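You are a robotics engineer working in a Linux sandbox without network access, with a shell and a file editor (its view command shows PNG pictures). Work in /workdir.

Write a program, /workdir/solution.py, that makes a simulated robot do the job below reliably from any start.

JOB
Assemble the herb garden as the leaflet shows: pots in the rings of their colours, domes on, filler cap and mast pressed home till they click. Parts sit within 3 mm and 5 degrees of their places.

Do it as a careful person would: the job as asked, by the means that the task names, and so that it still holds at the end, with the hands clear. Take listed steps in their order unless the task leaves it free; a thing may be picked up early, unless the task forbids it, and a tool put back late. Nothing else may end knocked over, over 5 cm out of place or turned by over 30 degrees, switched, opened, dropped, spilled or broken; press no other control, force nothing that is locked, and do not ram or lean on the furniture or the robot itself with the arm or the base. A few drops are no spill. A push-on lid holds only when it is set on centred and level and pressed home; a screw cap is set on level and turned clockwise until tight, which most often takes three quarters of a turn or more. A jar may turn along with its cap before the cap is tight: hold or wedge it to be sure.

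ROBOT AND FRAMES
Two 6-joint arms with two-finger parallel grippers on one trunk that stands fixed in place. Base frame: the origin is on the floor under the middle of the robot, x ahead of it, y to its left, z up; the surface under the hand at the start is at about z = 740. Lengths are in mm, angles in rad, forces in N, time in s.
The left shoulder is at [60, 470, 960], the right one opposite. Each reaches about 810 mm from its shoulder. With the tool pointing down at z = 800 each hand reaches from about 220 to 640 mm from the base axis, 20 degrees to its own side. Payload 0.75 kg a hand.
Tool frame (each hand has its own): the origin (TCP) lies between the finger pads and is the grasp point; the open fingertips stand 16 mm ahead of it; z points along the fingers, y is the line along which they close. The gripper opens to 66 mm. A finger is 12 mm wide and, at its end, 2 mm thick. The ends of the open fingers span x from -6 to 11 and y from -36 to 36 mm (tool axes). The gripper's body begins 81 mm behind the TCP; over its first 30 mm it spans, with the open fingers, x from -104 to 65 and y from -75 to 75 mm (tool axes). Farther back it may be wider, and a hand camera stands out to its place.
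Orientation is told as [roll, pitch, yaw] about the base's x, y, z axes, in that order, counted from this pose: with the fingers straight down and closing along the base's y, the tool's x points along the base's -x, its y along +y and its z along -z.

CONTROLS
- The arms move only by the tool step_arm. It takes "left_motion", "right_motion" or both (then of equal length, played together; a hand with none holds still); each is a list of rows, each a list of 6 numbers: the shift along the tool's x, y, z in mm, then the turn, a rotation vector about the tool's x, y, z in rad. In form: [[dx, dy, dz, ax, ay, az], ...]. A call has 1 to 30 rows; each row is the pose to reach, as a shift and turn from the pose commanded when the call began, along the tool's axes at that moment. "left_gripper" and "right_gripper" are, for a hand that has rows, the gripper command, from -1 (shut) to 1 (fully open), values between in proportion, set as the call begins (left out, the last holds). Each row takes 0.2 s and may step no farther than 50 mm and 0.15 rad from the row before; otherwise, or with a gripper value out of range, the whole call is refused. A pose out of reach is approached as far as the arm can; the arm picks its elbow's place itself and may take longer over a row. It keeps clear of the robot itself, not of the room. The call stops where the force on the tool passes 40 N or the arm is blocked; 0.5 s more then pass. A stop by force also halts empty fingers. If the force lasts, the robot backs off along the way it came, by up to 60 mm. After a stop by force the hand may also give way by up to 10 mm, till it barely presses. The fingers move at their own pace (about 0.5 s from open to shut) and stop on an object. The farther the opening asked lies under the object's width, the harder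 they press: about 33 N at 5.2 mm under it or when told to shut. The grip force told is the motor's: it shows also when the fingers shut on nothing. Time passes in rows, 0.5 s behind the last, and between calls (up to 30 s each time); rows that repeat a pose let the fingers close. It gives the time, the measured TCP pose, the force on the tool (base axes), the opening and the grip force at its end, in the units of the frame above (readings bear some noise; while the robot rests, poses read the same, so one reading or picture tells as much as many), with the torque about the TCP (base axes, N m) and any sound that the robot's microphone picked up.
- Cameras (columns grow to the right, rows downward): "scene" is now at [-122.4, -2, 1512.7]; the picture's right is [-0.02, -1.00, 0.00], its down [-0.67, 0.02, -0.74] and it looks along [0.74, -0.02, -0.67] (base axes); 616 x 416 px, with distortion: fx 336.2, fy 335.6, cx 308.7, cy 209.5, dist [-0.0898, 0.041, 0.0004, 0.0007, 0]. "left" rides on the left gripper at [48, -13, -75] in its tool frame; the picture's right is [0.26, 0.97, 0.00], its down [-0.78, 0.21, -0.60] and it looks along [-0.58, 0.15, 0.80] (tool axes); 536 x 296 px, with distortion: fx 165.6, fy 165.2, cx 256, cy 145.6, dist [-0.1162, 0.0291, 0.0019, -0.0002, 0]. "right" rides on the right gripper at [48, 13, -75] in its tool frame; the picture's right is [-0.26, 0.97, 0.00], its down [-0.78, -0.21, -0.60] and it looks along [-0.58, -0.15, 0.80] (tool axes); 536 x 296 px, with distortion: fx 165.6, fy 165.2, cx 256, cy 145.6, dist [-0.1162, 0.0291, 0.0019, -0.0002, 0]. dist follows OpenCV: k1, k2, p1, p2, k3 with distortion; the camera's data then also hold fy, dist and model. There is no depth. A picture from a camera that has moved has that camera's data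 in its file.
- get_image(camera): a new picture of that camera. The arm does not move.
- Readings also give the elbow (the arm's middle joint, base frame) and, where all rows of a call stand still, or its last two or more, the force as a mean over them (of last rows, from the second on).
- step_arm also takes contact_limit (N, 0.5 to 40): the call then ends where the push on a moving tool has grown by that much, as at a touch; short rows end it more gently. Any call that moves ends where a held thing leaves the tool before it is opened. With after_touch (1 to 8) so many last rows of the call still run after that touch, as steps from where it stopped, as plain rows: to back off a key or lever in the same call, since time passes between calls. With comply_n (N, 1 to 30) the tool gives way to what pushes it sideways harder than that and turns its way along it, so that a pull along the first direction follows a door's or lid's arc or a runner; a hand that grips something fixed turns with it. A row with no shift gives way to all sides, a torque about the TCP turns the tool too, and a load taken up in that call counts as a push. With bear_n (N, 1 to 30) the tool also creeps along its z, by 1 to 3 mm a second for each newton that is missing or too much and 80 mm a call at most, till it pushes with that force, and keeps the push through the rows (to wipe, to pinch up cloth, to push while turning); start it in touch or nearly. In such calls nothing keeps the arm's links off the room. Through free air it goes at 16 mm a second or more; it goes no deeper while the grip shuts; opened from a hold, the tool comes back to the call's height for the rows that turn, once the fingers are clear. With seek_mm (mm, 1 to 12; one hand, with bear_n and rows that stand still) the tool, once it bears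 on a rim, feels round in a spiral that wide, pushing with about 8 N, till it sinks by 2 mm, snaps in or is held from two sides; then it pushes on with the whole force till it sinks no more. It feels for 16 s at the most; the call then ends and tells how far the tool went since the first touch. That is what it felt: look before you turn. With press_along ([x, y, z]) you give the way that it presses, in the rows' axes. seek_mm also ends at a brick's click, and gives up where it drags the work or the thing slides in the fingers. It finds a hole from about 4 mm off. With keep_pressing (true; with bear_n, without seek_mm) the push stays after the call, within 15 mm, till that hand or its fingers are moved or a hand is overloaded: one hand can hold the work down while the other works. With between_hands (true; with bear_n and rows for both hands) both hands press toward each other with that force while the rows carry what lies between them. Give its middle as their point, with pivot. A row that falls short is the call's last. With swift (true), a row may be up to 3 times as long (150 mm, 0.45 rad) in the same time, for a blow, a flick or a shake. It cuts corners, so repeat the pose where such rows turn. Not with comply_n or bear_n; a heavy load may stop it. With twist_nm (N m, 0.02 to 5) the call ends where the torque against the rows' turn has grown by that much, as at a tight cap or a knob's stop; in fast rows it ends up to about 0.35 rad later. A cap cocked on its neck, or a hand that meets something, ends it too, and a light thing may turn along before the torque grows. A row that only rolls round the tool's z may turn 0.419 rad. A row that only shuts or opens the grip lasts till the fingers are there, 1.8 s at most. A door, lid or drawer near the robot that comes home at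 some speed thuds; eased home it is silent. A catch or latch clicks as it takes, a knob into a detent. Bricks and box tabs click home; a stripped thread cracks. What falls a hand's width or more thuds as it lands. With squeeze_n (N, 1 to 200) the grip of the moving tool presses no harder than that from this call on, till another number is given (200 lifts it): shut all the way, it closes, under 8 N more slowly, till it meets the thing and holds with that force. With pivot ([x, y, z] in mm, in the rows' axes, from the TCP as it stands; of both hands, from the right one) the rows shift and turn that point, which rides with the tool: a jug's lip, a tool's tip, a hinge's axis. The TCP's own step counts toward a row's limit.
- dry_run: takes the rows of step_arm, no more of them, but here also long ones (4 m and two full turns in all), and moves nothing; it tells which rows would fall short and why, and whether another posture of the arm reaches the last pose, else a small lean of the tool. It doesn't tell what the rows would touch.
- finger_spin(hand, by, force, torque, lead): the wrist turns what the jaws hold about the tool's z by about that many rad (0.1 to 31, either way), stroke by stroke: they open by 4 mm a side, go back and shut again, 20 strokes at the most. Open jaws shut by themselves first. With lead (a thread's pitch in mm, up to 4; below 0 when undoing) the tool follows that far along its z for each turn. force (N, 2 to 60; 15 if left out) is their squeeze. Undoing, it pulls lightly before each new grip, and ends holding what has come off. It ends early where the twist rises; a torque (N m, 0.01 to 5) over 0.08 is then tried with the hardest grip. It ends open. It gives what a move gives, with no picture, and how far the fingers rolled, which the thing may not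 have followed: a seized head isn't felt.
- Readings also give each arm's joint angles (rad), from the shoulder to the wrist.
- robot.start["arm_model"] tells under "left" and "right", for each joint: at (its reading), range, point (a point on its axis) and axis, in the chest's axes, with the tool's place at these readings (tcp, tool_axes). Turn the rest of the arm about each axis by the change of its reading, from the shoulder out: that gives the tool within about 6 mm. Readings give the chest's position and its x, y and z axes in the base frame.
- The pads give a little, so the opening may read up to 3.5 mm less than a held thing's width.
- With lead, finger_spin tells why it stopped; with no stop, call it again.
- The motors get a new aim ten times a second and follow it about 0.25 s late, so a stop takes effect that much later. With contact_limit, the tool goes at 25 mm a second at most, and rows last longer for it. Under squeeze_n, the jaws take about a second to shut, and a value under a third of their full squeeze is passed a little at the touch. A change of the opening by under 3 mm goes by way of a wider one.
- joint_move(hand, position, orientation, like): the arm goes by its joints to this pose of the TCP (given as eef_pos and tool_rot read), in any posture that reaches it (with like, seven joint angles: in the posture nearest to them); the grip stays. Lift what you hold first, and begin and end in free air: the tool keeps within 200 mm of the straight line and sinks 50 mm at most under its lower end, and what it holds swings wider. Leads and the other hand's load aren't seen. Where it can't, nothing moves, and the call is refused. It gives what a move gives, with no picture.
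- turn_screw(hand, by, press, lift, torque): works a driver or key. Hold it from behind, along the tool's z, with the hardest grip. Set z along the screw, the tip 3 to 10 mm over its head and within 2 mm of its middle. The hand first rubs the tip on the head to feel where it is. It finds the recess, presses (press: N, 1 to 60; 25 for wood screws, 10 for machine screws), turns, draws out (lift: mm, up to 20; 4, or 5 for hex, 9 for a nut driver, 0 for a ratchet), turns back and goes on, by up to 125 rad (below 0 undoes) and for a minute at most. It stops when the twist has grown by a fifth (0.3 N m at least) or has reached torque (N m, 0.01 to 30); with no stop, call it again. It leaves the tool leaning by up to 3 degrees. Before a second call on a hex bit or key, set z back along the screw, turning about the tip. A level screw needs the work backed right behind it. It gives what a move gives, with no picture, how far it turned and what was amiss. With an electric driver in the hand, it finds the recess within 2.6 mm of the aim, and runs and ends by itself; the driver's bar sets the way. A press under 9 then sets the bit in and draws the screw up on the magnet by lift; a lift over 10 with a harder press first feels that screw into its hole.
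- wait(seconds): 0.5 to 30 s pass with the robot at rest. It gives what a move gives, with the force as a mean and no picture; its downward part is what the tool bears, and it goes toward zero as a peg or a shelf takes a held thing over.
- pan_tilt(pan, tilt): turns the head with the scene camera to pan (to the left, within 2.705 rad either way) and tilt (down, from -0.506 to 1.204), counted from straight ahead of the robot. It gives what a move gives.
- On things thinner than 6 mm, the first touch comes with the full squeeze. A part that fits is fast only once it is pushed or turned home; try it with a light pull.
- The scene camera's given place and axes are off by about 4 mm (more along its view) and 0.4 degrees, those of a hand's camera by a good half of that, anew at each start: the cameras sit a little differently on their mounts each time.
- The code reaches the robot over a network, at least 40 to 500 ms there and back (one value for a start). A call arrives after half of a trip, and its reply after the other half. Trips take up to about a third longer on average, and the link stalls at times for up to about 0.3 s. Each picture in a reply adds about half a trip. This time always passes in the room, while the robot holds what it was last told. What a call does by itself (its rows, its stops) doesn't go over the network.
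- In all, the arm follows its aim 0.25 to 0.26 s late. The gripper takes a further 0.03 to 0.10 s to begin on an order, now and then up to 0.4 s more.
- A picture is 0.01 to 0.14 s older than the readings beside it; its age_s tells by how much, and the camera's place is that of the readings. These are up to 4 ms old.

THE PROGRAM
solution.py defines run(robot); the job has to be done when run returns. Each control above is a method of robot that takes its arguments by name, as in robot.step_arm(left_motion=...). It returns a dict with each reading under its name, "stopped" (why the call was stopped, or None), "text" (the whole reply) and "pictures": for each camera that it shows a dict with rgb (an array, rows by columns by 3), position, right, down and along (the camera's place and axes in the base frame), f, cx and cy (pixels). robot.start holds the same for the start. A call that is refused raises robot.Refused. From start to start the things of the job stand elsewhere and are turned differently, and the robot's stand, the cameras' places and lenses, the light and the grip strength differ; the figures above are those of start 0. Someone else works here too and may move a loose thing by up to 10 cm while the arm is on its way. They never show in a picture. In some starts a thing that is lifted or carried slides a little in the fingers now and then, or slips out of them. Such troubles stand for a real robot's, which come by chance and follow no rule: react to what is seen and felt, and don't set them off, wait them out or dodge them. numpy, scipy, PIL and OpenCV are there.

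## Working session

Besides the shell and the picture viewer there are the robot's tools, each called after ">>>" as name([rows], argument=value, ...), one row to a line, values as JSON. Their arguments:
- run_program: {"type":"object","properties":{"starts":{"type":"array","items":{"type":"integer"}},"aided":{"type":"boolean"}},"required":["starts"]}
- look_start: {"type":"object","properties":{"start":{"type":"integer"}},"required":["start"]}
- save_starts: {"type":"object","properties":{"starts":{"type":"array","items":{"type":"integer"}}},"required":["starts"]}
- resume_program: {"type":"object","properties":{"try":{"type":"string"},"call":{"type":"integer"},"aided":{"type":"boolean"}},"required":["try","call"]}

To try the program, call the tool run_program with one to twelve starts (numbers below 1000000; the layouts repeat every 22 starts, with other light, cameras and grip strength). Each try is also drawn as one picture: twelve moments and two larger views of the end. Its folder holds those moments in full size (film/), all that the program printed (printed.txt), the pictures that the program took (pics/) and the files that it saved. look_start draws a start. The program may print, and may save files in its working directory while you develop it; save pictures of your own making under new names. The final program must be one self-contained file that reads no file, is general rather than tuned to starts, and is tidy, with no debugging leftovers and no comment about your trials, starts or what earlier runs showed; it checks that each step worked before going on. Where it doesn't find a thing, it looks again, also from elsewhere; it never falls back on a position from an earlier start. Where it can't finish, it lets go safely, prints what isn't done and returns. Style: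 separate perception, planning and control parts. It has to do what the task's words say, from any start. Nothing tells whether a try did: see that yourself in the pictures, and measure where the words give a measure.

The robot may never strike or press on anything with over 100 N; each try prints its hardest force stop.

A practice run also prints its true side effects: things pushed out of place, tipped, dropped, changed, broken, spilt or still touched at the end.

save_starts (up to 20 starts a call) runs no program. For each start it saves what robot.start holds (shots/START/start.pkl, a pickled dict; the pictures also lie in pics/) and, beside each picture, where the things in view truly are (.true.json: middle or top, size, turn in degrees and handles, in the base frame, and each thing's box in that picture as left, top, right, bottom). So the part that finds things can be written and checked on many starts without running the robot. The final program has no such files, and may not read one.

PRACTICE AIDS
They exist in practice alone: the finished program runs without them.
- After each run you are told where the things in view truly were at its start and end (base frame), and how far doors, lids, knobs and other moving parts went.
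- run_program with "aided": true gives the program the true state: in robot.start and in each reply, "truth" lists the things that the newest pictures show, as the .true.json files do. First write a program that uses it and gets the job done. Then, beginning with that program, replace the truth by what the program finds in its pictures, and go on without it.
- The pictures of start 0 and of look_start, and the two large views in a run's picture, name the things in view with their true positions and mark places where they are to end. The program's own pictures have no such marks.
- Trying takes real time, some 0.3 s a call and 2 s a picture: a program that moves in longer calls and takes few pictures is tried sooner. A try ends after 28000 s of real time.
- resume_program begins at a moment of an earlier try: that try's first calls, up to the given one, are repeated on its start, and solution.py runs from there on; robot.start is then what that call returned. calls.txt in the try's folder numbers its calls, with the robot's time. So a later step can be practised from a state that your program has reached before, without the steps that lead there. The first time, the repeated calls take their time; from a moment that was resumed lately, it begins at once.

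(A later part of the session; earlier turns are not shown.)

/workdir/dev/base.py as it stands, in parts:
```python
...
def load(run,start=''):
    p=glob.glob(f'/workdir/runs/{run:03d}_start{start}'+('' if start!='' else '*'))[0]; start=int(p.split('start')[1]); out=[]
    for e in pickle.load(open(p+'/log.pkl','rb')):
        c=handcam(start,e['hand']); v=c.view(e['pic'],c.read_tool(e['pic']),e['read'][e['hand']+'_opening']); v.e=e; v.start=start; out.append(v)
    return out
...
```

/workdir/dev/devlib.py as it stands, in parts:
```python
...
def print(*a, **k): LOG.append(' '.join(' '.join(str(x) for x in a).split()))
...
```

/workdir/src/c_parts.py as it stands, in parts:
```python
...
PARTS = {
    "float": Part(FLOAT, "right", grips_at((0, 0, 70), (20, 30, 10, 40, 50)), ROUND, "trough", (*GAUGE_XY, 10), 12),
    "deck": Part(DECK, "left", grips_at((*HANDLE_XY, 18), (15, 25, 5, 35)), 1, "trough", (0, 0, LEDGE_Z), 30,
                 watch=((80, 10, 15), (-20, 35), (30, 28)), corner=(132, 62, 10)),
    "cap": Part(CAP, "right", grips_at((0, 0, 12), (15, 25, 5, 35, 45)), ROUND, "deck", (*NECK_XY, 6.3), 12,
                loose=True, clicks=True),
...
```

```bash
cd /workdir/dev; python - <<'E'
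from base import *
L=pickle.load(open('/workdir/runs/019_start8/log.pkl','rb')); C=L['calls']
for k in range(327,337):
    c=C[k]; o=c['out']; t=[t for t in o.get('truth') or [] if t['name']=='lamp mast']
    print(k+1,c['name'],len(c['args'].get('right_motion',[])),o.get('time_s'),o.get('right_eef_pos'),o.get('right_opening'),o.get('right_gripper_force'),o.get('right_contact_force'),t and (t[0]['centre'],t[0]['tilt']))
print(C[332]['out'].keys()); print(C[333]['out'].keys()); print(C[333]['out']['text'])
for s in (1,2,3,4,6,8,9,11,12,15,17,21):
    C=pickle.load(open(f'/workdir/runs/019_start{s}/log.pkl','rb'))['calls']; out={}
    for c in C:
        o=c['out']
        if c['tag'] in PARTS and 'left_opening' in o:
            f=o[PARTS[c['tag']].hand+'_gripper_force']
            if f>5: out.setdefault(c['tag'],[]).append(f)
    print(s,{k[:7]:(min(v),max(v)) for k,v in out.items() if k in('float','deck','green pot','mast','lamp')})
E
```

```text
328 get_image 0 None None None None None ([642.0, -244.0, 863.0], 0)
329 step_arm 3 603.8 [637.5, -244.9, 926.7] 39.2 0.0 [-2.9, -1.9, 1.6] ([642.0, -244.0, 863.0], 0)
330 get_image 0 None None None None None ([642.0, -244.0, 863.0], 0)
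331 step_arm 3 605.8 [637.9, -244.9, 926.5] 15.2 20.1 [-5.4, -1.9, 0.8] ([642.0, -244.0, 863.0], 0)
332 step_arm 6 607.6 [637.3, -246.6, 964.3] 15.2 20.0 [1.0, -0.1, -3.6] ([641.0, -246.0, 901.0], 1)
333 get_image 0 None None None None None ([641.0, -246.0, 901.0], 1)
334 step_arm 20 613.7 [455.4, -6.7, 1013.1] 15.2 19.6 [0.4, -0.1, 1.8] ([456.0, 2.0, 929.0], 2)
335 get_image 0 None None None None None ([456.0, 2.0, 929.0], 2)
336 step_arm 0 619.4 [455.3, -6.5, 1011.1] 15.2 20.0 [-0.7, -0.8, 2.4] ([455.0, 2.0, 927.0], 2)
337 get_image 0 None None None None None ([455.0, 2.0, 927.0], 2)
dict_keys(['stopped', 'text', 'taken', 'truth'])
dict_keys(['stopped', 'text', 'time_s', 'left_eef_pos', 'left_tool_rot', 'left_contact_force', 'left_wrist_torque', 'left_opening', 'left_gripper_force', 'left_joint angles', 'left_elbow', 'right_eef_pos', 'right_tool_rot', 'right_contact_force', 'right_wrist_torque', 'right_opening', 'right_gripper_force', 'right_joint angles', 'right_elbow', "right joints allow a turn about the tool's z of", 'chest position', 'chest axes', 'head pan, tilt', 'truth'])
time_s: 613.7
left_eef_pos: [345.1, 470.7, 1043.1]
left_tool_rot: [-0.015, -0.047, 0.043]
left_contact_force: [0.2, -0.7, -1.0]
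left_wrist_torque: [-0.03, 0.01, 0.01]
left_opening: 65.4
left_gripper_force: 0.1
left_joint angles: [-0.012, -0.274, 0.0, 1.92, 0.014, 1.449, 0.028]
left_elbow: [34.1, 470.5, 1265.9]
right_eef_pos: [455.4, -6.7, 1013.1]
right_tool_rot: [-0.053, -0.815, 1.625]
right_contact_force: [0.4, -0.1, 1.8]
right_wrist_torque: [-0.1, 0.08, 0.1]
right_opening: 15.2
right_gripper_force: 19.6
right_joint angles: [0.681, 0.55, 0.0, 1.136, 0.726, 0.997, -1.185]
right_elbow: [220.1, -340.0, 1186.6]
right joints allow a turn about the tool's z of: [4.189, -1.745]
chest position: [-0.2, -0.0, 960.0]
chest axes: [[1.0, 0.0, 0.0], [0.0, 1.0, 0.0], [0.0, 0.0, 1.0]]
head pan, tilt: [0.002, 0.799]
1 {'float': (32.7, 33.2), 'deck': (32.9, 33.8), 'green p': (32.1, 33.5), 'mast': (32.5, 33.4), 'lamp': (32.4, 33.4)}
2 {'float': (20.5, 21.5), 'deck': (20.2, 21.7), 'green p': (20.5, 21.2), 'mast': (20.6, 21.8), 'lamp': (20.5, 21.6)}
3 {'float': (25.4, 26.5), 'deck': (25.3, 26.6), 'green p': (25.6, 26.1), 'mast': (25.8, 27.2)}
4 {'float': (32.8, 33.2), 'deck': (32.2, 33.2), 'green p': (33.0, 33.5), 'mast': (32.3, 33.5), 'lamp': (32.5, 33.3)}
6 {'float': (32.7, 33.2), 'deck': (32.8, 33.4), 'green p': (32.6, 33.3), 'mast': (32.5, 33.4), 'lamp': (32.4, 33.8)}
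8 {'float': (19.5, 20.5), 'deck': (19.6, 20.4), 'green p': (19.1, 20.3), 'mast': (19.4, 20.6), 'lamp': (19.5, 20.6)}
9 {'float': (32.6, 33.4), 'deck': (32.7, 33.6), 'green p': (32.6, 33.4), 'mast': (32.5, 33.3), 'lamp': (32.5, 33.3)}
11 {'float': (30.7, 31.5), 'deck': (30.8, 31.7), 'green p': (30.4, 31.3), 'mast': (30.8, 31.5), 'lamp': (30.3, 31.7)}
12 {'float': (33.0, 33.6), 'deck': (32.5, 33.7), 'green p': (32.5, 33.5), 'mast': (32.3, 33.7)}
15 {'float': (32.4, 33.1), 'deck': (32.3, 33.5), 'green p': (32.7, 33.3), 'mast': (32.4, 33.3), 'lamp': (32.4, 33.5)}
17 {'float': (22.6, 23.4), 'deck': (22.7, 23.3), 'green p': (22.7, 23.2), 'mast': (22.4, 23.6), 'lamp': (22.4, 23.4)}
21 {'float': (32.4, 33.2), 'deck': (32.8, 33.2), 'green p': (32.6, 33.4), 'mast': (32.3, 33.4)}
```

```bash
cd /workdir; wc -l src/*.py dev/*.py; cat dev/build.sh
```

```text
   138 src/a_geometry.py
   115 src/b_shape.py
   215 src/c_parts.py
   197 src/d_view.py
    37 src/e_handcam.py
    85 src/e_layout.py
    63 src/f_kinematics.py
   142 src/g_routes.py
    51 src/h_calibration.py
   106 src/i_choices.py
   159 src/m_arm.py
   113 src/n_fitting.py
   193 src/p_job.py
    75 dev/base.py
    42 dev/bench1.py
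    20 dev/cal1.py
    21 dev/cal2.py
    25 dev/cal3.py
    97 dev/devlib.py
    29 dev/e1.py
    38 dev/e2.py
    23 dev/e3.py
    25 dev/e4.py
    52 dev/e5.py
    35 dev/e6.py
    38 dev/e7.py
    52 dev/explib.py
    33 dev/finger.py
    33 dev/finger2.py
    22 dev/geo1.py
    25 dev/geo10.py
    20 dev/geo11.py
    26 dev/geo2.py
    52 dev/geo3.py
    34 dev/geo4.py
    37 dev/geo5.py
    12 dev/geo6.py
    37 dev/geo7.py
    20 dev/geo8.py
    16 dev/geo9.py
    21 dev/jd.py
    27 dev/k1.py
    35 dev/kinfit.py
    25 dev/lag.py
    14 dev/plan1.py
    13 dev/plot.py
    11 dev/q1.py
    11 dev/q10.py
    13 dev/q11.py
    12 dev/q12.py
    17 dev/q13.py
     6 dev/q14.py
    13 dev/q15.py
     9 dev/q16.py
     7 dev/q17.py
     7 dev/q18.py
     7 dev/q19.py
     5 dev/q2.py
     7 dev/q20.py
    12 dev/q21.py
    11 dev/q22.py
    12 dev/q23.py
    15 dev/q24.py
    27 dev/q3.py
    16 dev/q4.py
    16 dev/q5.py
     6 dev/q6.py
     5 dev/q7.py
     8 dev/q8.py
     7 dev/q9.py
    41 dev/shapefit.py
    22 dev/slides.py
     7 dev/sub.py
    14 dev/vf.py
    36 dev/vp.py
  3068 total
#!/bin/bash
# build.sh [dev files...] -> solution.py
cd /workdir; cat src/[a-z]_*.py > solution.py
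for f in "$@"; do cat dev/$f >> solution.py; done
python -m py_compile solution.py && wc -l solution.py
```

```bash
cd /workdir; cat src/a_geometry.py src/b_shape.py src/c_parts.py
```

```text
"""Assembles the herb garden: float, deck, filler cap, pots, domes, mast, lamp.

The file has five parts: geometry, part models, perception, planning, control.
Lengths are in mm and angles in rad. A pose is a 4 x 4 matrix.
"""
import itertools
import re

import cv2
import numpy as np
from scipy.spatial import ConvexHull
from scipy.spatial.distance import cdist
from scipy.spatial.transform import Rotation

# ======================================================================
# Geometry
# ======================================================================

TABLE_Z = 740.0
X, Y, Z = np.eye(3)
DEG = np.pi / 180
FINGERS_DOWN = np.diag([-1.0, 1, -1])


def norm(v):
    return float(np.linalg.norm(v))


def unit(v):
    v = np.asarray(v, float)
    return v / np.maximum(np.linalg.norm(v, axis=-1, keepdims=True), 1e-12)


def wrap(angle, period=2 * np.pi):
    return (angle + period / 2) % period - period / 2


def rot(vector):
    return cv2.Rodrigues(np.asarray(vector, float))[0]


def rotvec(matrix):
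    return Rotation.from_matrix(matrix).as_rotvec()


def pose(position=(0, 0, 0), rotation=None):
    out = np.eye(4)
    out[:3, 3] = position
    if rotation is not None:
        out[:3, :3] = rotation
    return out


def upright(x, y, z=TABLE_Z, yaw=0.0):
    return pose((x, y, z), rot(Z * yaw))


def leaning(position, heading, lean, spin=0.0):
    """A tool pose whose fingers lean from straight down toward the heading."""
    return pose(position, rot(Z * heading) @ rot(-Y * lean) @ rot(Z * spin) @ FINGERS_DOWN)


def inv(T):
    return pose(-T[:3, :3].T @ T[:3, 3], T[:3, :3].T)


def apply(T, points):
    return np.asarray(points, float) @ T[:3, :3].T + T[:3, 3]


def shifted(T, vector):
    return pose(T[:3, 3] + vector, T[:3, :3])


def nudged(T, twist):
    """T shifted by twist[:3] and turned about its origin by twist[3:] (outer axes)."""
    return pose(T[:3, 3] + twist[:3], rot(twist[3:]) @ T[:3, :3])


def twist_between(A, B):
    return np.r_[B[:3, 3] - A[:3, 3], rotvec(B[:3, :3] @ A[:3, :3].T)]


def yaw_of(T):
    return float(np.arctan2(T[1, 0] - T[0, 1], T[0, 0] + T[1, 1]))


def tilt_of(T):
    return float(np.arccos(np.clip(T[2, 2], -1, 1)))


def levelled(T, z=None):
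    return upright(T[0, 3], T[1, 3], T[2, 3] if z is None else z, yaw_of(T))


def slack_of(shift, lift, tilt, yaw):
    """The root covariance of a pose from spreads in mm and degrees."""
    return np.diag([shift, shift, lift, tilt * DEG, tilt * DEG, yaw * DEG])


def turn_between(a, b):
    """The smallest rotation that takes direction a to direction b."""
    axis = np.cross(a, b)
    return rot(unit(axis) * np.arctan2(norm(axis), a @ b))


class Solid:
    """A convex body, given by points on it."""

    def __init__(self, points):
        self.points = np.asarray(points, float)
        self.low, self.high = self.points.min(0), self.points.max(0)
        planes = ConvexHull(self.points).equations
        self.planes = planes[np.unique(planes.round(4), axis=0, return_index=True)[1]]

    def distance(self, points):
        """A lower bound of each point's distance; below zero inside."""
        return (points @ self.planes[:, :3].T + self.planes[:, 3]).max(-1)

    def hides(self, points, eye, grow):
        start = self.planes[:, :3] @ eye + self.planes[:, 3] - grow
        rate = (points - eye) @ self.planes[:, :3].T
        rate = np.where(np.abs(rate) < 1e-9, 1e-9, rate)
        crossing = -start / rate
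        enter = np.where(rate < 0, crossing, 0.0).max(1).clip(0)
        leave = np.where(rate > 0, crossing, 1.0).min(1).clip(None, 1)
        return enter < leave


def box(xs, ys, zs):
    return Solid(list(itertools.product(xs, ys, zs)))


def lathe(profile, centre=(0, 0)):
    """The convex body of revolution through the (radius, height) pairs."""
    turns = np.arange(16) * np.pi / 8
    return Solid([(centre[0] + r * np.cos(a), centre[1] + r * np.sin(a), z)
                  for r, z in profile for a in turns])


# ======================================================================
# Part models
# ======================================================================

# Weights on log(red, green, blue): the value drops when one leaves a face of that colour.
TINT = {
    "bright": (1.0, 1.0, 1.0),
    "dark": (-0.7, -0.7, -0.7),
    "pale": (5.0, -4.0, 0.0),
    "green": (-2.0, 2.5, -1.2),
    "yellow": (1.0, 0.7, -1.7),
    "purple": (1.0, -2.4, 1.2),
    "blue": (-1.5, 0.0, 1.5),
    "orange": (2.0, -0.8, -1.2),
    "any": (0.0, 0.0, 0.0),
}


class Shape:
    """The edges that a camera can see on a part, and the solids that make it up.

    The part's origin is the middle of its foot, with z up.
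    """

    def __init__(self, spacing):
        self.spacing = spacing
        self.edges = []
        self.creases = []
        self.flanks = []
        self.solids = []

    def _add(self, points, tangents, outward, tint, weight):
        points, tangents, outward, tint = np.broadcast_arrays(
            points, tangents, outward, np.array(TINT[tint]))
        return np.c_[points, tangents, outward, tint, np.full(len(points), weight)]

    def _segment(self, a, b, outward, tint, weight):
        a, b = np.array(a, float), np.array(b, float)
        count = max(3, int(norm(b - a) / self.spacing))
        points = a + (b - a) * (np.arange(count)[:, None] + 0.5) / count
        return self._add(points, unit(b - a), outward, tint, weight)

    def line(self, a, b, outward, tint, weight=1.0):
        """The border of a face with that tint; outward points away from the face."""
        self.edges.append(self._segment(a, b, outward, tint, weight))

    def rectangle(self, xs, ys, z, tint, side=1, corner=1.0, weight=1.0):
        """A level rectangle with the tinted face inside (side 1) or outside (side -1)."""
        for x, y, sign in zip(xs, ys, (-side, side)):
            self.line((x, ys[0] + corner, z), (x, ys[1] - corner, z), sign * X, tint, weight)
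            self.line((xs[0] + corner, y, z), (xs[1] - corner, y, z), sign * Y, tint, weight)

    def block(self, xs, ys, zs, tint, rounding=0.0, weight=1.0):
        """A solid box whose faces look alike, so that only its outline shows."""
        limits = np.array([xs, ys, zs]) + np.array([rounding, -rounding])
        for along, i, j in itertools.product(range(3), (0, 1), (0, 1)):
            first, second = (along + 1) % 3, (along + 2) % 3
            ends = limits.T.copy()
            ends[:, first], ends[:, second] = limits[first, i], limits[second, j]
            faces = np.eye(3)[[first, second]] * [[2 * i - 1], [2 * j - 1]]
            self.creases.append((self._segment(*ends, faces.sum(0), tint, weight), faces, rounding))
        self.solids.append(box(*limits + 0.7 * np.array([-rounding, rounding])))

    def circle(self, radius, z, tint, side=1, centre=(0, 0), weight=1.0):
        count = max(16, int(2 * np.pi * radius / self.spacing))
        turns = np.arange(count) * 2 * np.pi / count
        radial = np.c_[np.cos(turns), np.sin(turns), 0 * turns]
        self.edges.append(self._add(radial * radius + (*centre, z), np.cross(Z, radial),
                                    side * radial, tint, weight))

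    def flank(self, low, high, tint, centre=(0, 0), weight=1.0):
        """The two outlines of a cone between two (radius, height) pairs."""
        self.flanks.append((low, high, tint, np.array([*centre, 0.0]), weight))

    def seen_from(self, eye):
        """Rows of point, tangent, outward direction, tint and weight, and which are in sight."""
        rows = list(self.edges)
        for edge, faces, rounding in self.creases:
            facing = faces @ (eye - edge[0, :3])
            if facing.prod() < 0:
                rows.append(np.c_[edge[:, :3] + rounding * unit(np.abs(facing[::-1]) @ faces), edge[:, 3:]])
        for (r0, z0), (r1, z1), tint, centre, weight in self.flanks:
            off = eye - centre
            radius_at_eye = r0 + (r1 - r0) * (off[2] - z0) / (z1 - z0)
            spread = np.arccos(np.clip(radius_at_eye / max(norm(off[:2]), 1e-6), -1, 1))
            for sign in (-1, 1):
                angle = np.arctan2(off[1], off[0]) + sign * spread
                radial = np.array([np.cos(angle), np.sin(angle), 0])
                rows.append(self._segment(centre + radial * r0 + Z * z0, centre + radial * r1 + Z * z1,
                                          radial, tint, weight * (0.05 < spread < np.pi - 0.05)))
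        rows = np.vstack(rows)
        return rows, ~self.hides(rows[:, :3], eye, -0.4) & (rows[:, 12] > 0)

    def hull_points(self):
        """Points on the solids, close enough together to test for contact."""
        points = [solid.points for solid in self.solids]
        for solid in self.solids:
            points += [np.linspace(a, b, int(norm(b - a) / 15) + 2)
                       for a, b in itertools.combinations(solid.points, 2)
                       if len(solid.points) == 8 and np.count_nonzero(a - b) == 1]
        return np.unique(np.vstack(points), axis=0)

    def width_at(self, point, direction):
        """How thick the shape is along a line through the point."""
        steps = np.arange(-40, 40, 0.5)
        line = point + np.outer(steps, direction)
        return 0.5 * np.any([solid.distance(line) < 0 for solid in self.solids], axis=0).sum()

    def hides(self, points, eye, grow):
        hidden = np.zeros(len(points), bool)
        for solid in self.solids:
            hidden |= solid.hides(points, eye, grow)
        return hidden


# A finger as convex pieces in the tool frame, with y counted outward from its pad.
FINGER = [
    Solid([(x, y, 15.6) for x in (-1.2, 8.4) for y in (0, 3.2)]
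          + [(x, y, z) for x, z in ((-25, -52), (20, -40)) for y in (5.5, 26.5)]),
    Solid([(16 + 10.5 * np.cos(a), y, -50 + 10.5 * np.sin(a))
           for a in np.arange(12) * np.pi / 6 for y in (6.5, 26.6)]),
    box((-18.5, 19), (7, 26.5), (-85, -45)),
]


def finger_outline(opening):
    """The straight stretches of both fingers' outlines, as a hand's camera sees them."""
    shape = Shape(2.0)
    stretches = [((-1.24, -0.27, 15), (-23.81, 5.95, -48), (-1, -0.5, 0)),
                 ((-0.24, -0.27, 15.71), (7.7, -0.27, 15.71), (0, -1, 0)),
                 ((8.7, 3.04, 15), (16.29, 18.1, -22), (1, 0, 0.3)),
                 ((-18.14, 7.3, -59), (-18.14, 7.3, -66), (-1, -0.5, 0)),
                 ((25.52, 14, -44), (25.52, 25, -44), (1, 0, 1))]
    for mirror in ((1, 1, 1), (1, -1, 1)):
        for a, b, outward in stretches:
            shape.line((a + Y * opening / 2) * mirror, (b + Y * opening / 2) * mirror,
                       np.multiply(outward, mirror), "dark")
    return shape


RIM_Z = 72.0
LEDGE_Z = 62.0
GAUGE_XY = (104.0, 30.0)
SOCKET_XY = (0.0, 88.0)
NECK_XY = (104.0, -28.0)
RING_XY = {"green": (-92.0, 14.0), "yellow": (-26.0, 14.0), "purple": (40.0, 14.0)}
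DECK_TOP = 6.0
HANDLE_XY = (-26.0, -40.0)
TENON_Z = 200.0


def trough_shape():
    shape = Shape(4.0)
    shape.rectangle((-140, 140), (-70, 70), RIM_Z, "bright", corner=10)
    shape.rectangle((-133, 133), (-63, 63), RIM_Z, "bright", side=-1, corner=3)
    shape.rectangle((-140, 140), (-70, 70), 0, "pale", corner=10, weight=0.5)
    shape.line((-19, 107, RIM_Z), (19, 107, RIM_Z), Y, "bright")
    shape.rectangle((-8.5, 8.5), (79.5, 96.5), RIM_Z, "bright", side=-1, weight=2)
    shape.circle(16.2, 22.4, "bright", side=-1, centre=GAUGE_XY, weight=0.5)
    shape.circle(19.2, 22.4, "bright", centre=GAUGE_XY, weight=0.5)
    for side in (1, -1):
        shape.line((19 * side, 72, RIM_Z), (19 * side, 107, RIM_Z), side * X, "bright")
        for thickness, top in ((7, RIM_Z), (13, LEDGE_Z)):
            shape.solids += [box((140 * side, (140 - thickness) * side), (-70, 70), (0, top)),
                             box((-140, 140), (70 * side, (70 - thickness) * side), (0, top))]
    shape.solids += [box((-139, 139), (-69, 69), (-1, 3)), box((-19, 19), (70, 107), (0, RIM_Z))]
    return shape


def deck_shape():
    shape = Shape(4.0)
    shape.block((-132.3, 132.3), (-62.1, 62.1), (0.7, DECK_TOP), "pale")
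    for colour, centre in RING_XY.items():
        shape.circle(32, DECK_TOP + 0.3, colour, centre=centre)
        shape.circle(24.9, DECK_TOP + 0.3, colour, side=-1, centre=centre, weight=0.5)
    shape.circle(6.9, DECK_TOP, "bright", side=-1, centre=GAUGE_XY, weight=2)
    shape.circle(9, 18, "bright", side=-1, centre=NECK_XY, weight=2)
    shape.circle(12.9, DECK_TOP, "dark", centre=NECK_XY)
    x, y = HANDLE_XY
    shape.solids += [box((x - 30, x + 30), (y - 6, y + 6), (DECK_TOP, 30)),
                     lathe([(12.6, DECK_TOP), (12.6, 15), (11, 18)], NECK_XY)]
    return shape


def pot_shape(colour):
    shape = Shape(2.5)
    shape.circle(27.5, 57.5, "any")
    shape.circle(24.5, 58, "dark")
    shape.circle(27.5, 46, "any", weight=0.5)
    shape.circle(19.2, 0, colour)
    shape.flank((27.5, 46), (27.5, 57.5), colour)
    shape.flank((19.2, 0), (23.1, 46), colour)
    shape.solids += [lathe([(27.5, 46), (27.5, 58)]), lathe([(19.2, 0), (23.1, 46)]),
                     lathe([(8, 58), (15, 63), (15, 70), (8, 75)])]
    return shape


def cap_shape():
    shape = Shape(2.0)
    shape.circle(18, 0, "blue")
    shape.circle(17.5, 17, "any")
    shape.flank((18, 0), (18, 16), "blue")
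    shape.solids += [lathe([(18, 0), (18, 16), (17.5, 17)])]
    return shape


def float_shape():
    shape = Shape(2.0)
    shape.circle(15, 0, "orange")
    shape.circle(15, 18, "any")
    shape.flank((15, 0), (15, 18), "orange")
    shape.flank((5, 18), (5, 66), "any")
    shape.flank((5, 66), (5, 78), "orange")
    shape.solids += [lathe([(15, 0), (15, 18)]), lathe([(5, 0), (5, 82)])]
    return shape


def dome_shape():
    shape = Shape(2.0)
    shape.circle(8.7, 43, "bright", weight=1.5)
    shape.circle(8.7, 39.3, "bright")
    shape.circle(24, 8, "bright")
    shape.circle(22.3, 10.5, "bright", side=-1)
    shape.circle(22.6, 0, "any", weight=0.3)
    shape.solids += [lathe([(23.5, 0), (23.5, 26), (8, 39)]), lathe([(8.7, 39.3), (8.7, 43)])]
    return shape


def mast_shape():
    shape = Shape(3.0)
    for a, b in itertools.product((1, -1), (1, -1)):
        shape.line((a * 7.9, b * 7.9, 8), (a * 7.9, b * 7.9, TENON_Z - 2), (a, b, 0), "any", weight=0.7)
    shape.block((-6.05, 6.05), (-6.05, 6.05), (TENON_Z - 2, 230), "dark", rounding=1.3, weight=2)
    shape.rectangle((-6.05, 6.05), (-6.05, 6.05), TENON_Z + 0.3, "dark", weight=3)
    shape.solids += [box((-7.9, 7.9), (-7.9, 7.9), (0, TENON_Z))]
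    return shape


def holder_shape():
    shape = Shape(4.0)
    shape.rectangle((-35, 35), (-35, 35), 40, "any")
    shape.rectangle((-35, 35), (-35, 35), 0, "pale")
    shape.solids += [box((-35, 35), (-35, 35), (0, 40))]
    return shape


def lamp_shape():
    shape = Shape(3.0)
    shape.block((-110.5, 110.5), (-55.2, -14.7), (0, 16.2), "dark", rounding=4.7)
    shape.block((-16, 16), (23.5, 55.5), (0, 30), "dark", weight=2)
    shape.block((-11.8, 11.8), (-19, 26), (0, 18), "dark", rounding=1)
    shape.rectangle((-6.8, 6.8), (32.7, 46.3), 30, "dark", weight=2)
    shape.circle(5.8, 16.6, "bright", centre=(87, -35))
    return shape


def block_shape(*solids):
    shape = Shape(1.0)
    shape.solids += solids
    return shape


def hand_shape(opening):
    return block_shape(box((-40, 40), (-75, 75), (-111, -81)), box((-104, 65), (-35, 35), (-220, -81)),
                       *(Solid((piece.points + Y * opening / 2) * (1, side, 1)) for piece in FINGER for side in (1, -1)))


STAND = block_shape(box((-400, 165), (-400, 400), (0, 915)))
TROUGH = trough_shape()
DECK = deck_shape()
POTS = {colour: pot_shape(colour) for colour in RING_XY}
CAP = cap_shape()
FLOAT = float_shape()
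DOME = dome_shape()
MAST = mast_shape()
HOLDER = holder_shape()
LAMP = lamp_shape()

PINCH = np.array([3.0, 0, 9.0])


def grips_at(point, leans, heading=0.0):
    """Tool poses that pinch at the point, one for each lean (degrees), the best first."""
    return [leaning(point, heading, lean * DEG) @ pose(-PINCH) for lean in leans]


class Part:
    """How a part is held and where it goes.

    It looks the same after a turn by 1 / folds, sits at `seat` on its base,
    and first meets the base when it is `entry` above that seat.
    Where it hides its seat from the hand that holds it, the other hand watches: `watch` gives
    the point to look at, and the turns and leans (degrees) of the viewpoints.
    A tight part without a lead-in goes in corner first: `corner` gives that corner's
    x and y, and how far above the seat it meets the hole. A `loose` part has to be centred by hand.
    """

    def __init__(self, shape, hand, grips, folds, base, seat, entry, watch=None, corner=None,
                 loose=False, clicks=False):
        self.shape, self.hand, self.grips = shape, hand, grips
        self.turns = [upright(0, 0, 0, 2 * np.pi * k / folds) for k in range(folds)]
        self.base, self.seat, self.entry = base, pose(seat), entry
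        self.watch, self.corner, self.loose, self.clicks = watch, corner, loose, clicks


def grip_width(shape, grip):
    return shape.width_at(apply(grip, PINCH), grip[:3, 1])


ROUND = 24
PARTS = {
    "float": Part(FLOAT, "right", grips_at((0, 0, 70), (20, 30, 10, 40, 50)), ROUND, "trough", (*GAUGE_XY, 10), 12),
    "deck": Part(DECK, "left", grips_at((*HANDLE_XY, 18), (15, 25, 5, 35)), 1, "trough", (0, 0, LEDGE_Z), 30,
                 watch=((80, 10, 15), (-20, 35), (30, 28)), corner=(132, 62, 10)),
    "cap": Part(CAP, "right", grips_at((0, 0, 12), (15, 25, 5, 35, 45)), ROUND, "deck", (*NECK_XY, 6.3), 12,
                loose=True, clicks=True),
    **{colour + " pot": Part(POTS[colour], "right", grips_at((0, 0, 57.5), (20, 30, 10, 40, 50)), ROUND,
                             "deck", (*xy, -40), 46, loose=True) for colour, xy in RING_XY.items()},
    **{colour + " dome": Part(DOME, "right", grips_at((0, 0, 22), (25, 35, 15, 45, 5)), ROUND,
                              "deck", (*xy, 10.7), 8, corner=(-16, 16, 8), loose=True)
       for colour, xy in RING_XY.items()},
    "mast": Part(MAST, "right", grips_at((0, 0, 170), (45, 40, 50, 58)), 4, "trough", (*SOCKET_XY, 22), 50,
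                 watch=((0, 0, 58), (-20, 35), (35, 30)), clicks=True),
    "lamp": Part(LAMP, "left", grips_at((0, 5, 12), (45, 40, 50, 35, 55), np.pi / 2)
                 + grips_at((-32, -35, 11), (35, 42, 25)), 1, "mast", (0, -39.5, TENON_Z), 30,
                 watch=((0, 39.5, 15), (-15, 32), (55, 32))),
}
SHAPES = {"trough": TROUGH, "holder": HOLDER, **{name: part.shape for name, part in PARTS.items()}}
```

```bash
cd /workdir; cat src/d_view.py src/e_handcam.py src/e_layout.py
```

```text
# ======================================================================
# Perception
# ======================================================================

class View:
    """One picture, the pose of its camera, and what stands in front of the things."""

    def __init__(self, picture, camera=None):
        self.rgb = np.asarray(picture["rgb"], np.float32)
        self.light = (self.rgb / 255) ** 2
        self.camera = self.camera_of(picture) if camera is None else camera
        self.focal = np.array([picture["f"], picture.get("fy", picture["f"])], float)
        self.centre = np.array([picture["cx"], picture["cy"]], float)
        self.dist = np.array(picture.get("dist", np.zeros(5)), float)
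        self.blocked = np.zeros(self.rgb.shape[:2], bool)
        self.screens = []

    @staticmethod
    def camera_of(picture):
        u, _, v = np.linalg.svd(np.column_stack([picture[k] for k in ("right", "down", "along")]))
        return pose(picture["position"], u @ v)

    @property
    def eye(self):
        return self.camera[:3, 3]

    def project(self, points):
        local = (points - self.eye) @ self.camera[:3, :3]
        flat = (local[..., :2] / np.maximum(local[..., 2:], 1e-3)).clip(-4, 4)
        x, y = flat[..., 0], flat[..., 1]
        k1, k2, p1, p2, k3 = self.dist
        r2 = x * x + y * y
        gain = 1 + r2 * (k1 + r2 * (k2 + r2 * k3))
        return self.centre + self.focal * np.stack([x * gain + 2 * p1 * x * y + p2 * (r2 + 2 * x * x),
                                                    y * gain + 2 * p2 * x * y + p1 * (r2 + 2 * y * y)], -1)

    def on_plane(self, pixels, z):
        """Where the rays through the pixels meet the level plane at height z."""
        flat = (np.asarray(pixels, float).reshape(-1, 1, 2) - self.centre) / self.focal
        flat = cv2.undistortPointsIter(flat, np.eye(3), self.dist, None, None, (1, 30, 0))[:, 0]
        rays = np.c_[flat, np.ones(len(flat))] @ self.camera[:3, :3].T
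        return self.eye + rays * (z - self.eye[2]) / np.minimum(rays[:, 2:], -1e-3)

    def depth_slack(self, point):
        """One picture tells little of how far away a thing is."""
        return np.r_[0.02 * (point - self.eye), 0, 0, 0][:, None]

    def is_open(self, pixels):
        column, row = np.moveaxis(np.rint(pixels).astype(int), -1, 0)
        height, width = self.blocked.shape
        inside = (column > 1) & (column < width - 2) & (row > 1) & (row < height - 2)
        return inside & ~self.blocked[row.clip(0, height - 1), column.clip(0, width - 1)]

    def sample(self, image, pixels):
        shape = pixels.shape[:-1]
        grid = pixels.astype(np.float32).reshape(len(pixels), -1, 2)
        values = cv2.remap(image, grid, None, cv2.INTER_LINEAR, borderMode=cv2.BORDER_REPLICATE)
        return values.reshape(*shape, *image.shape[2:])


class Outline:
    """The edge points of a posed shape that a view can show."""

    def __init__(self, view, shape, T):
        self.view, self.T = view, T
        rows, seen = shape.seen_from(apply(inv(T), view.eye))
        points = apply(T, rows[:, :3])
        seen &= view.is_open(view.project(points))
        for screen, where in view.screens:
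            back = inv(where)
            seen &= ~screen.hides(apply(back, points), apply(back, view.eye), 1.0)
        self.index = np.flatnonzero(seen)
        rows, self.points = rows[seen], points[seen]
        self.pixels = view.project(self.points)
        self.flow = np.stack([view.project(self.points + 0.05 * a) - self.pixels for a in (X, Y, Z)], -1) / 0.05
        tangent, outward = (np.einsum("nij,nj->ni", self.flow, rows[:, k:k + 3] @ T[:3, :3].T) for k in (3, 6))
        self.tint = rows[:, 9:12]
        self.weight = rows[:, 12] * (shape.spacing * np.linalg.norm(tangent, axis=1) / 2).clip(0.2, 1)
        normal = unit(tangent[:, ::-1] * (1, -1))
        self.normal = normal * np.where((normal * outward).sum(1) < 0, -1, 1)[:, None]

    def __len__(self):
        return len(self.points)

    def jacobian(self):
        """How far each point moves across its edge for a small twist of the pose."""
        push = np.einsum("ni,nij->nj", self.normal, self.flow)
        return np.c_[push, np.cross(self.points - self.T[:3, 3], push)]

    def responses(self, reach):
        """Offsets across the edge, and at each one the edge's likeness and slope."""
        offsets = np.arange(-reach - 2, reach + 2.01, 0.5)
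        line = self.pixels[:, None] + offsets[:, None] * self.normal[:, None]
        along = self.normal[:, None, ::-1] * (0.7, -0.7)
        light = sum(self.view.sample(self.view.light, line + k * along) for k in (-1, 0, 1)) / 3
        log = np.log(255 * np.sqrt(light) + 12)
        step = log[:, :-4] - log[:, 4:]
        drop = np.einsum("nsc,nc->ns", step, self.tint)
        drop = np.where(self.tint.any(1)[:, None], drop, 1.5 * np.linalg.norm(step, axis=2))
        likeness = (drop / (np.abs(drop) + 0.4)).clip(0) * self.view.is_open(line[:, 2:-2])
        slope = np.linalg.norm(light[:, 1:-3] - light[:, 3:-1], axis=2)
        level = np.sqrt(light[:, 2:-2].mean(2)) + 0.03
        return offsets[2:-2], likeness * slope / (slope + 0.05 * level), slope

    def match(self, reach):
        """The offset of the likeliest edge within reach of each point, and how clear it is."""
        offsets, likeness, slope = self.responses(reach)
        before, here, after = slope[:, :-2], slope[:, 1:-1], slope[:, 2:]
        clarity = likeness[:, 1:-1] * ((here >= before) & (here > after))
        best = (clarity * np.exp(-0.5 * (offsets[1:-1] / reach) ** 2)).argmax(1)
        at = np.arange(len(best)), best
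        bend = np.minimum(before[at] - 2 * here[at] + after[at], -1e-6)
        return offsets[1:-1][best] + (0.25 * (before[at] - after[at]) / bend).clip(-0.3, 0.3), clarity[at]


class Fit:
    """A pose, its root covariance, and the share and number of edge points that bear it out."""

    def __init__(self, T, slack=np.zeros((6, 6)), support=0.0, count=0):
        self.T, self.slack, self.support, self.count = T, slack, support, count

    def loosened(self, play):
        return Fit(self.T, np.linalg.cholesky(self.slack @ self.slack.T + play @ play.T))

    def carrying(self, relative, play):
        """What to expect of a thing that sits on this one, with some play."""
        T = self.T @ relative
        lever = np.eye(6)
        lever[:3, 3:] = np.cross(T[:3, 3] - self.T[:3, 3], np.eye(3))
        return Fit(T, lever @ self.slack).loosened(play)


def refine(views, shape, start, prior, reaches=(4, 3, 2, 1.5, 1.5)):
    """Fit the shape's edges from the start pose on, held loosely to the prior."""
    T, fit = start, prior
    stiffness = np.linalg.inv(prior.slack @ prior.slack.T)
    for reach in reaches:
        outlines = [o for o in (Outline(view, shape, T) for view in views) if len(o)]
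        if sum(map(len, outlines)) < 8:
            return Fit(prior.T, prior.slack)
        offset, clarity = np.hstack([o.match(reach) for o in outlines])
        jacobian = np.vstack([o.jacobian() for o in outlines])
        weight = np.hstack([o.weight for o in outlines])
        pull, step = stiffness @ twist_between(T, prior.T), np.zeros(6)
        for width in np.geomspace(reach * 0.6, max(0.4, reach * 0.25), 4):
            miss = offset - jacobian @ step
            trust = weight * clarity * (clarity > 0.08) / (1 + (miss / width) ** 2) ** 2 / 0.6 ** 2
            normal = jacobian.T @ (jacobian * trust[:, None]) + stiffness
            step = np.linalg.solve(normal, jacobian.T @ (trust * offset) + pull)
        T = nudged(T, step)
        good = (clarity > 0.15) & (np.abs(offset - jacobian @ step) < 0.9)
        slack = np.linalg.cholesky(np.linalg.inv(0.3 * normal + 0.7 * stiffness))
        fit = Fit(T, slack, float(weight @ good / weight.sum()), int(good.sum()))
    return fit


def likely_starts(views, shape, prior, slack, count=4):
    """The few poses around the prior whose edges the pictures bear out best, by a random search."""
    draws = np.random.default_rng(0).normal(size=(3000, 6)) * np.linspace(0.2, 1.3, 3000)[:, None]
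    tables = []
    for outline in (Outline(view, shape, prior) for view in views):
        if len(outline):
            gain = outline.jacobian() @ slack
            reach = int(np.clip(3 * np.linalg.norm(gain, axis=1).max(), 4, 40))
            table = cv2.GaussianBlur(outline.responses(reach)[1].astype(np.float32), (9, 1), 1.6)
            tables.append((gain, table * outline.weight[:, None]))
    if not tables:
        return [prior]

    def merit(samples):
        total = -0.1 * (samples ** 2).sum(1)
        for gain, table in tables:
            cell = np.rint(2 * samples @ gain.T + table.shape[1] // 2).astype(int).clip(0, table.shape[1] - 1)
            total += table[np.arange(len(table)), cell].sum(1)
        return total

    leaders = draws[np.argsort(-merit(draws))[:12]]
    for scale in (0.5, 0.3, 0.15, 0.08):
        trials = leaders[:, None] + scale * draws[::30]
        leaders = trials[np.arange(12), merit(trials.reshape(-1, 6)).reshape(12, -1).argmax(1)]
    gain, chosen = np.vstack([gain for gain, _ in tables]), []
    for leader in leaders[np.argsort(-merit(leaders))]:
        if all(np.abs(gain @ (leader - other)).mean() > 1.2 for other in chosen):
            chosen.append(leader)
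    return [nudged(prior, slack @ leader) for leader in chosen[:count]]


def locate(views, shape, prior):
    """The best fit of the shape near the prior."""
    def merit(fit):
        stray = np.linalg.solve(prior.slack, twist_between(prior.T, fit.T))
        return fit.support - 0.003 * stray @ stray

    starts = [prior.T] + likely_starts(views, shape, prior.T, prior.slack)
    return max((refine(views, shape, start, prior) for start in starts), key=merit)


class HandCamera:
    """Knows where a hand's camera truly sits on the gripper and which pixels the fingers hide."""

    def __init__(self, picture, tool, opening):
        self.given = inv(tool) @ View.camera_of(picture)
        view = View(picture, self.given)
        fingers = locate([view], finger_outline(opening), Fit(np.eye(4), slack_of(2, 2.4, 0.2, 0.2)))
        self.mount = inv(fingers.T) @ self.given if fingers.support > 0.6 else self.given
        self.size = view.rgb.shape[1::-1]
        pixels = np.stack(np.meshgrid(*(np.arange(0.5, n, 2) for n in self.size)), -1)
        view.camera = pose(rotation=rot(X * np.pi))
        self.rays = apply(self.mount @ view.camera, view.on_plane(pixels, -200))
        self.masks = {}

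    def finger_mask(self, opening):
        opening = round(opening)
        if opening not in self.masks:
            hidden = np.zeros(len(self.rays), bool)
            for mirror, piece in itertools.product(((1, 1, 1), (1, -1, 1)), FINGER):
                hidden |= piece.hides(self.rays * mirror - Y * opening / 2,
                                      self.mount[:3, 3] * mirror - Y * opening / 2, 0.3)
            small = hidden.reshape(-1, self.size[0] // 2).astype(np.uint8)
            self.masks[opening] = cv2.dilate(cv2.resize(small, self.size, interpolation=cv2.INTER_NEAREST),
                                             np.ones((3, 3))) > 0
        return self.masks[opening]

    def read_tool(self, picture):
        """The pose that the arm's readings gave the tool when the picture was taken."""
        return View.camera_of(picture) @ inv(self.given)

    def view(self, picture, tool, opening):
        view = View(picture, tool @ self.mount)
        view.blocked = self.finger_mask(opening)
        view.tool = tool
        return view


class Layout:
    """Where each thing is believed to be, and which parts are fitted."""

    TOOL_SLACK = slack_of(2.0, 2.0, 0.7, 0.7)
    PLAY = slack_of(0.7, 0.3, 0.3, 0.3)

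    def __init__(self):
        self.where = {}
        self.fitted = []

    def things(self, *without):
        return [(SHAPES[name], T) for name, T in self.where.items() if name not in without]

    def seat(self, name):
        return self.where[PARTS[name].base] @ PARTS[name].seat

    def put(self, name, T):
        """Note a thing's pose; the fitted parts move with the trough."""
        if name == "trough":
            for rider in self.fitted:
                self.where[rider] = T @ inv(self.where[name]) @ self.where[rider]
        self.where[name] = T

    def correct(self, name, T):
        """Take over a sighting's place and heading; the thing rests as it did."""
        old = self.where[name]
        turn = rot(Z * twist_between(old, T)[5])
        self.put(name, pose((*T[:2, 3], old[2, 3]), turn @ old[:3, :3]))

    def expected(self, view, name, doubt):
        return Fit(view.tool, self.TOOL_SLACK).carrying(inv(view.tool) @ self.where[name],
                                                        slack_of(doubt, 0.1, 0.1, doubt / 3))

    def fit(self, view, name, prior, screens=()):
        view.screens = self.things(name) + list(screens)
        return locate([view], SHAPES[name], prior)

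    def sight(self, view, name, doubt=2.0, screens=()):
        """Find a thing in a hand's picture, with the help of what it sits on; doubt is in mm.

        Gives None where the picture should show the thing plainly and does not.
        """
        prior = self.expected(view, name, doubt)
        if name in self.fitted:
            base = self.sight(view, PARTS[name].base, doubt, screens)
            if base is None:
                return None
            prior = base.carrying(PARTS[name].seat, self.PLAY)
        fit = self.fit(view, name, prior, screens)
        if fit.support > 0.45 and fit.count > 20:
            return fit
        return prior if len(Outline(view, SHAPES[name], prior.T)) < 70 else None

    def track(self, view, name, anchor, slack, loose, screens=()):
        """Find a part within the slack of an anchor pose, or within the loose slack if it has slid or tipped.

        The anchor has a slack of its own and takes its share of what the picture shows.
        Gives the part's pose with its slack against the anchor, and the anchor's pose; or None.
        """
        fit = self.fit(view, name, anchor.loosened(slack), screens)
        if fit.support < 0.8:
            wide = self.fit(view, name, anchor.loosened(loose), screens)
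            if wide.support > fit.support + 0.1:
                fit, slack = self.fit(view, name, Fit(wide.T, anchor.loosened(loose).slack), screens), loose
        if fit.support < 0.35 or fit.count < 15:
            return None
        own = slack @ slack.T
        total = own + anchor.slack @ anchor.slack.T
        share, moved = own @ np.linalg.inv(total), twist_between(anchor.T, fit.T)
        remaining = own - share @ (total - fit.slack @ fit.slack.T) @ share.T
        return Fit(fit.T, np.linalg.cholesky(remaining)), nudged(anchor.T, moved - share @ moved)


def slip_slack(tool, held):
    """How a held part may shift between the flat pads: along them, and about the line they close on."""
    spread = np.kron(np.eye(2), tool[:3, :3]) @ np.diag([4, 0.3, 4, 0.4 * DEG, 7 * DEG, 0.4 * DEG])
    return Fit(tool @ pose(PINCH), spread).carrying(pose(-PINCH) @ held, slack_of(1.5, 1.5, 1.0, 1.0)).slack


def squared(held, grip):
    """A gripped part's pose in the tool once the pads have centred it and lined it up."""
    pinch = held @ grip @ pose(PINCH)
    return pose(pinch[:3, 3] * (1, 0, 1), turn_between(pinch[:3, 1], Y) @ pinch[:3, :3]) @ inv(grip @ pose(PINCH))
```

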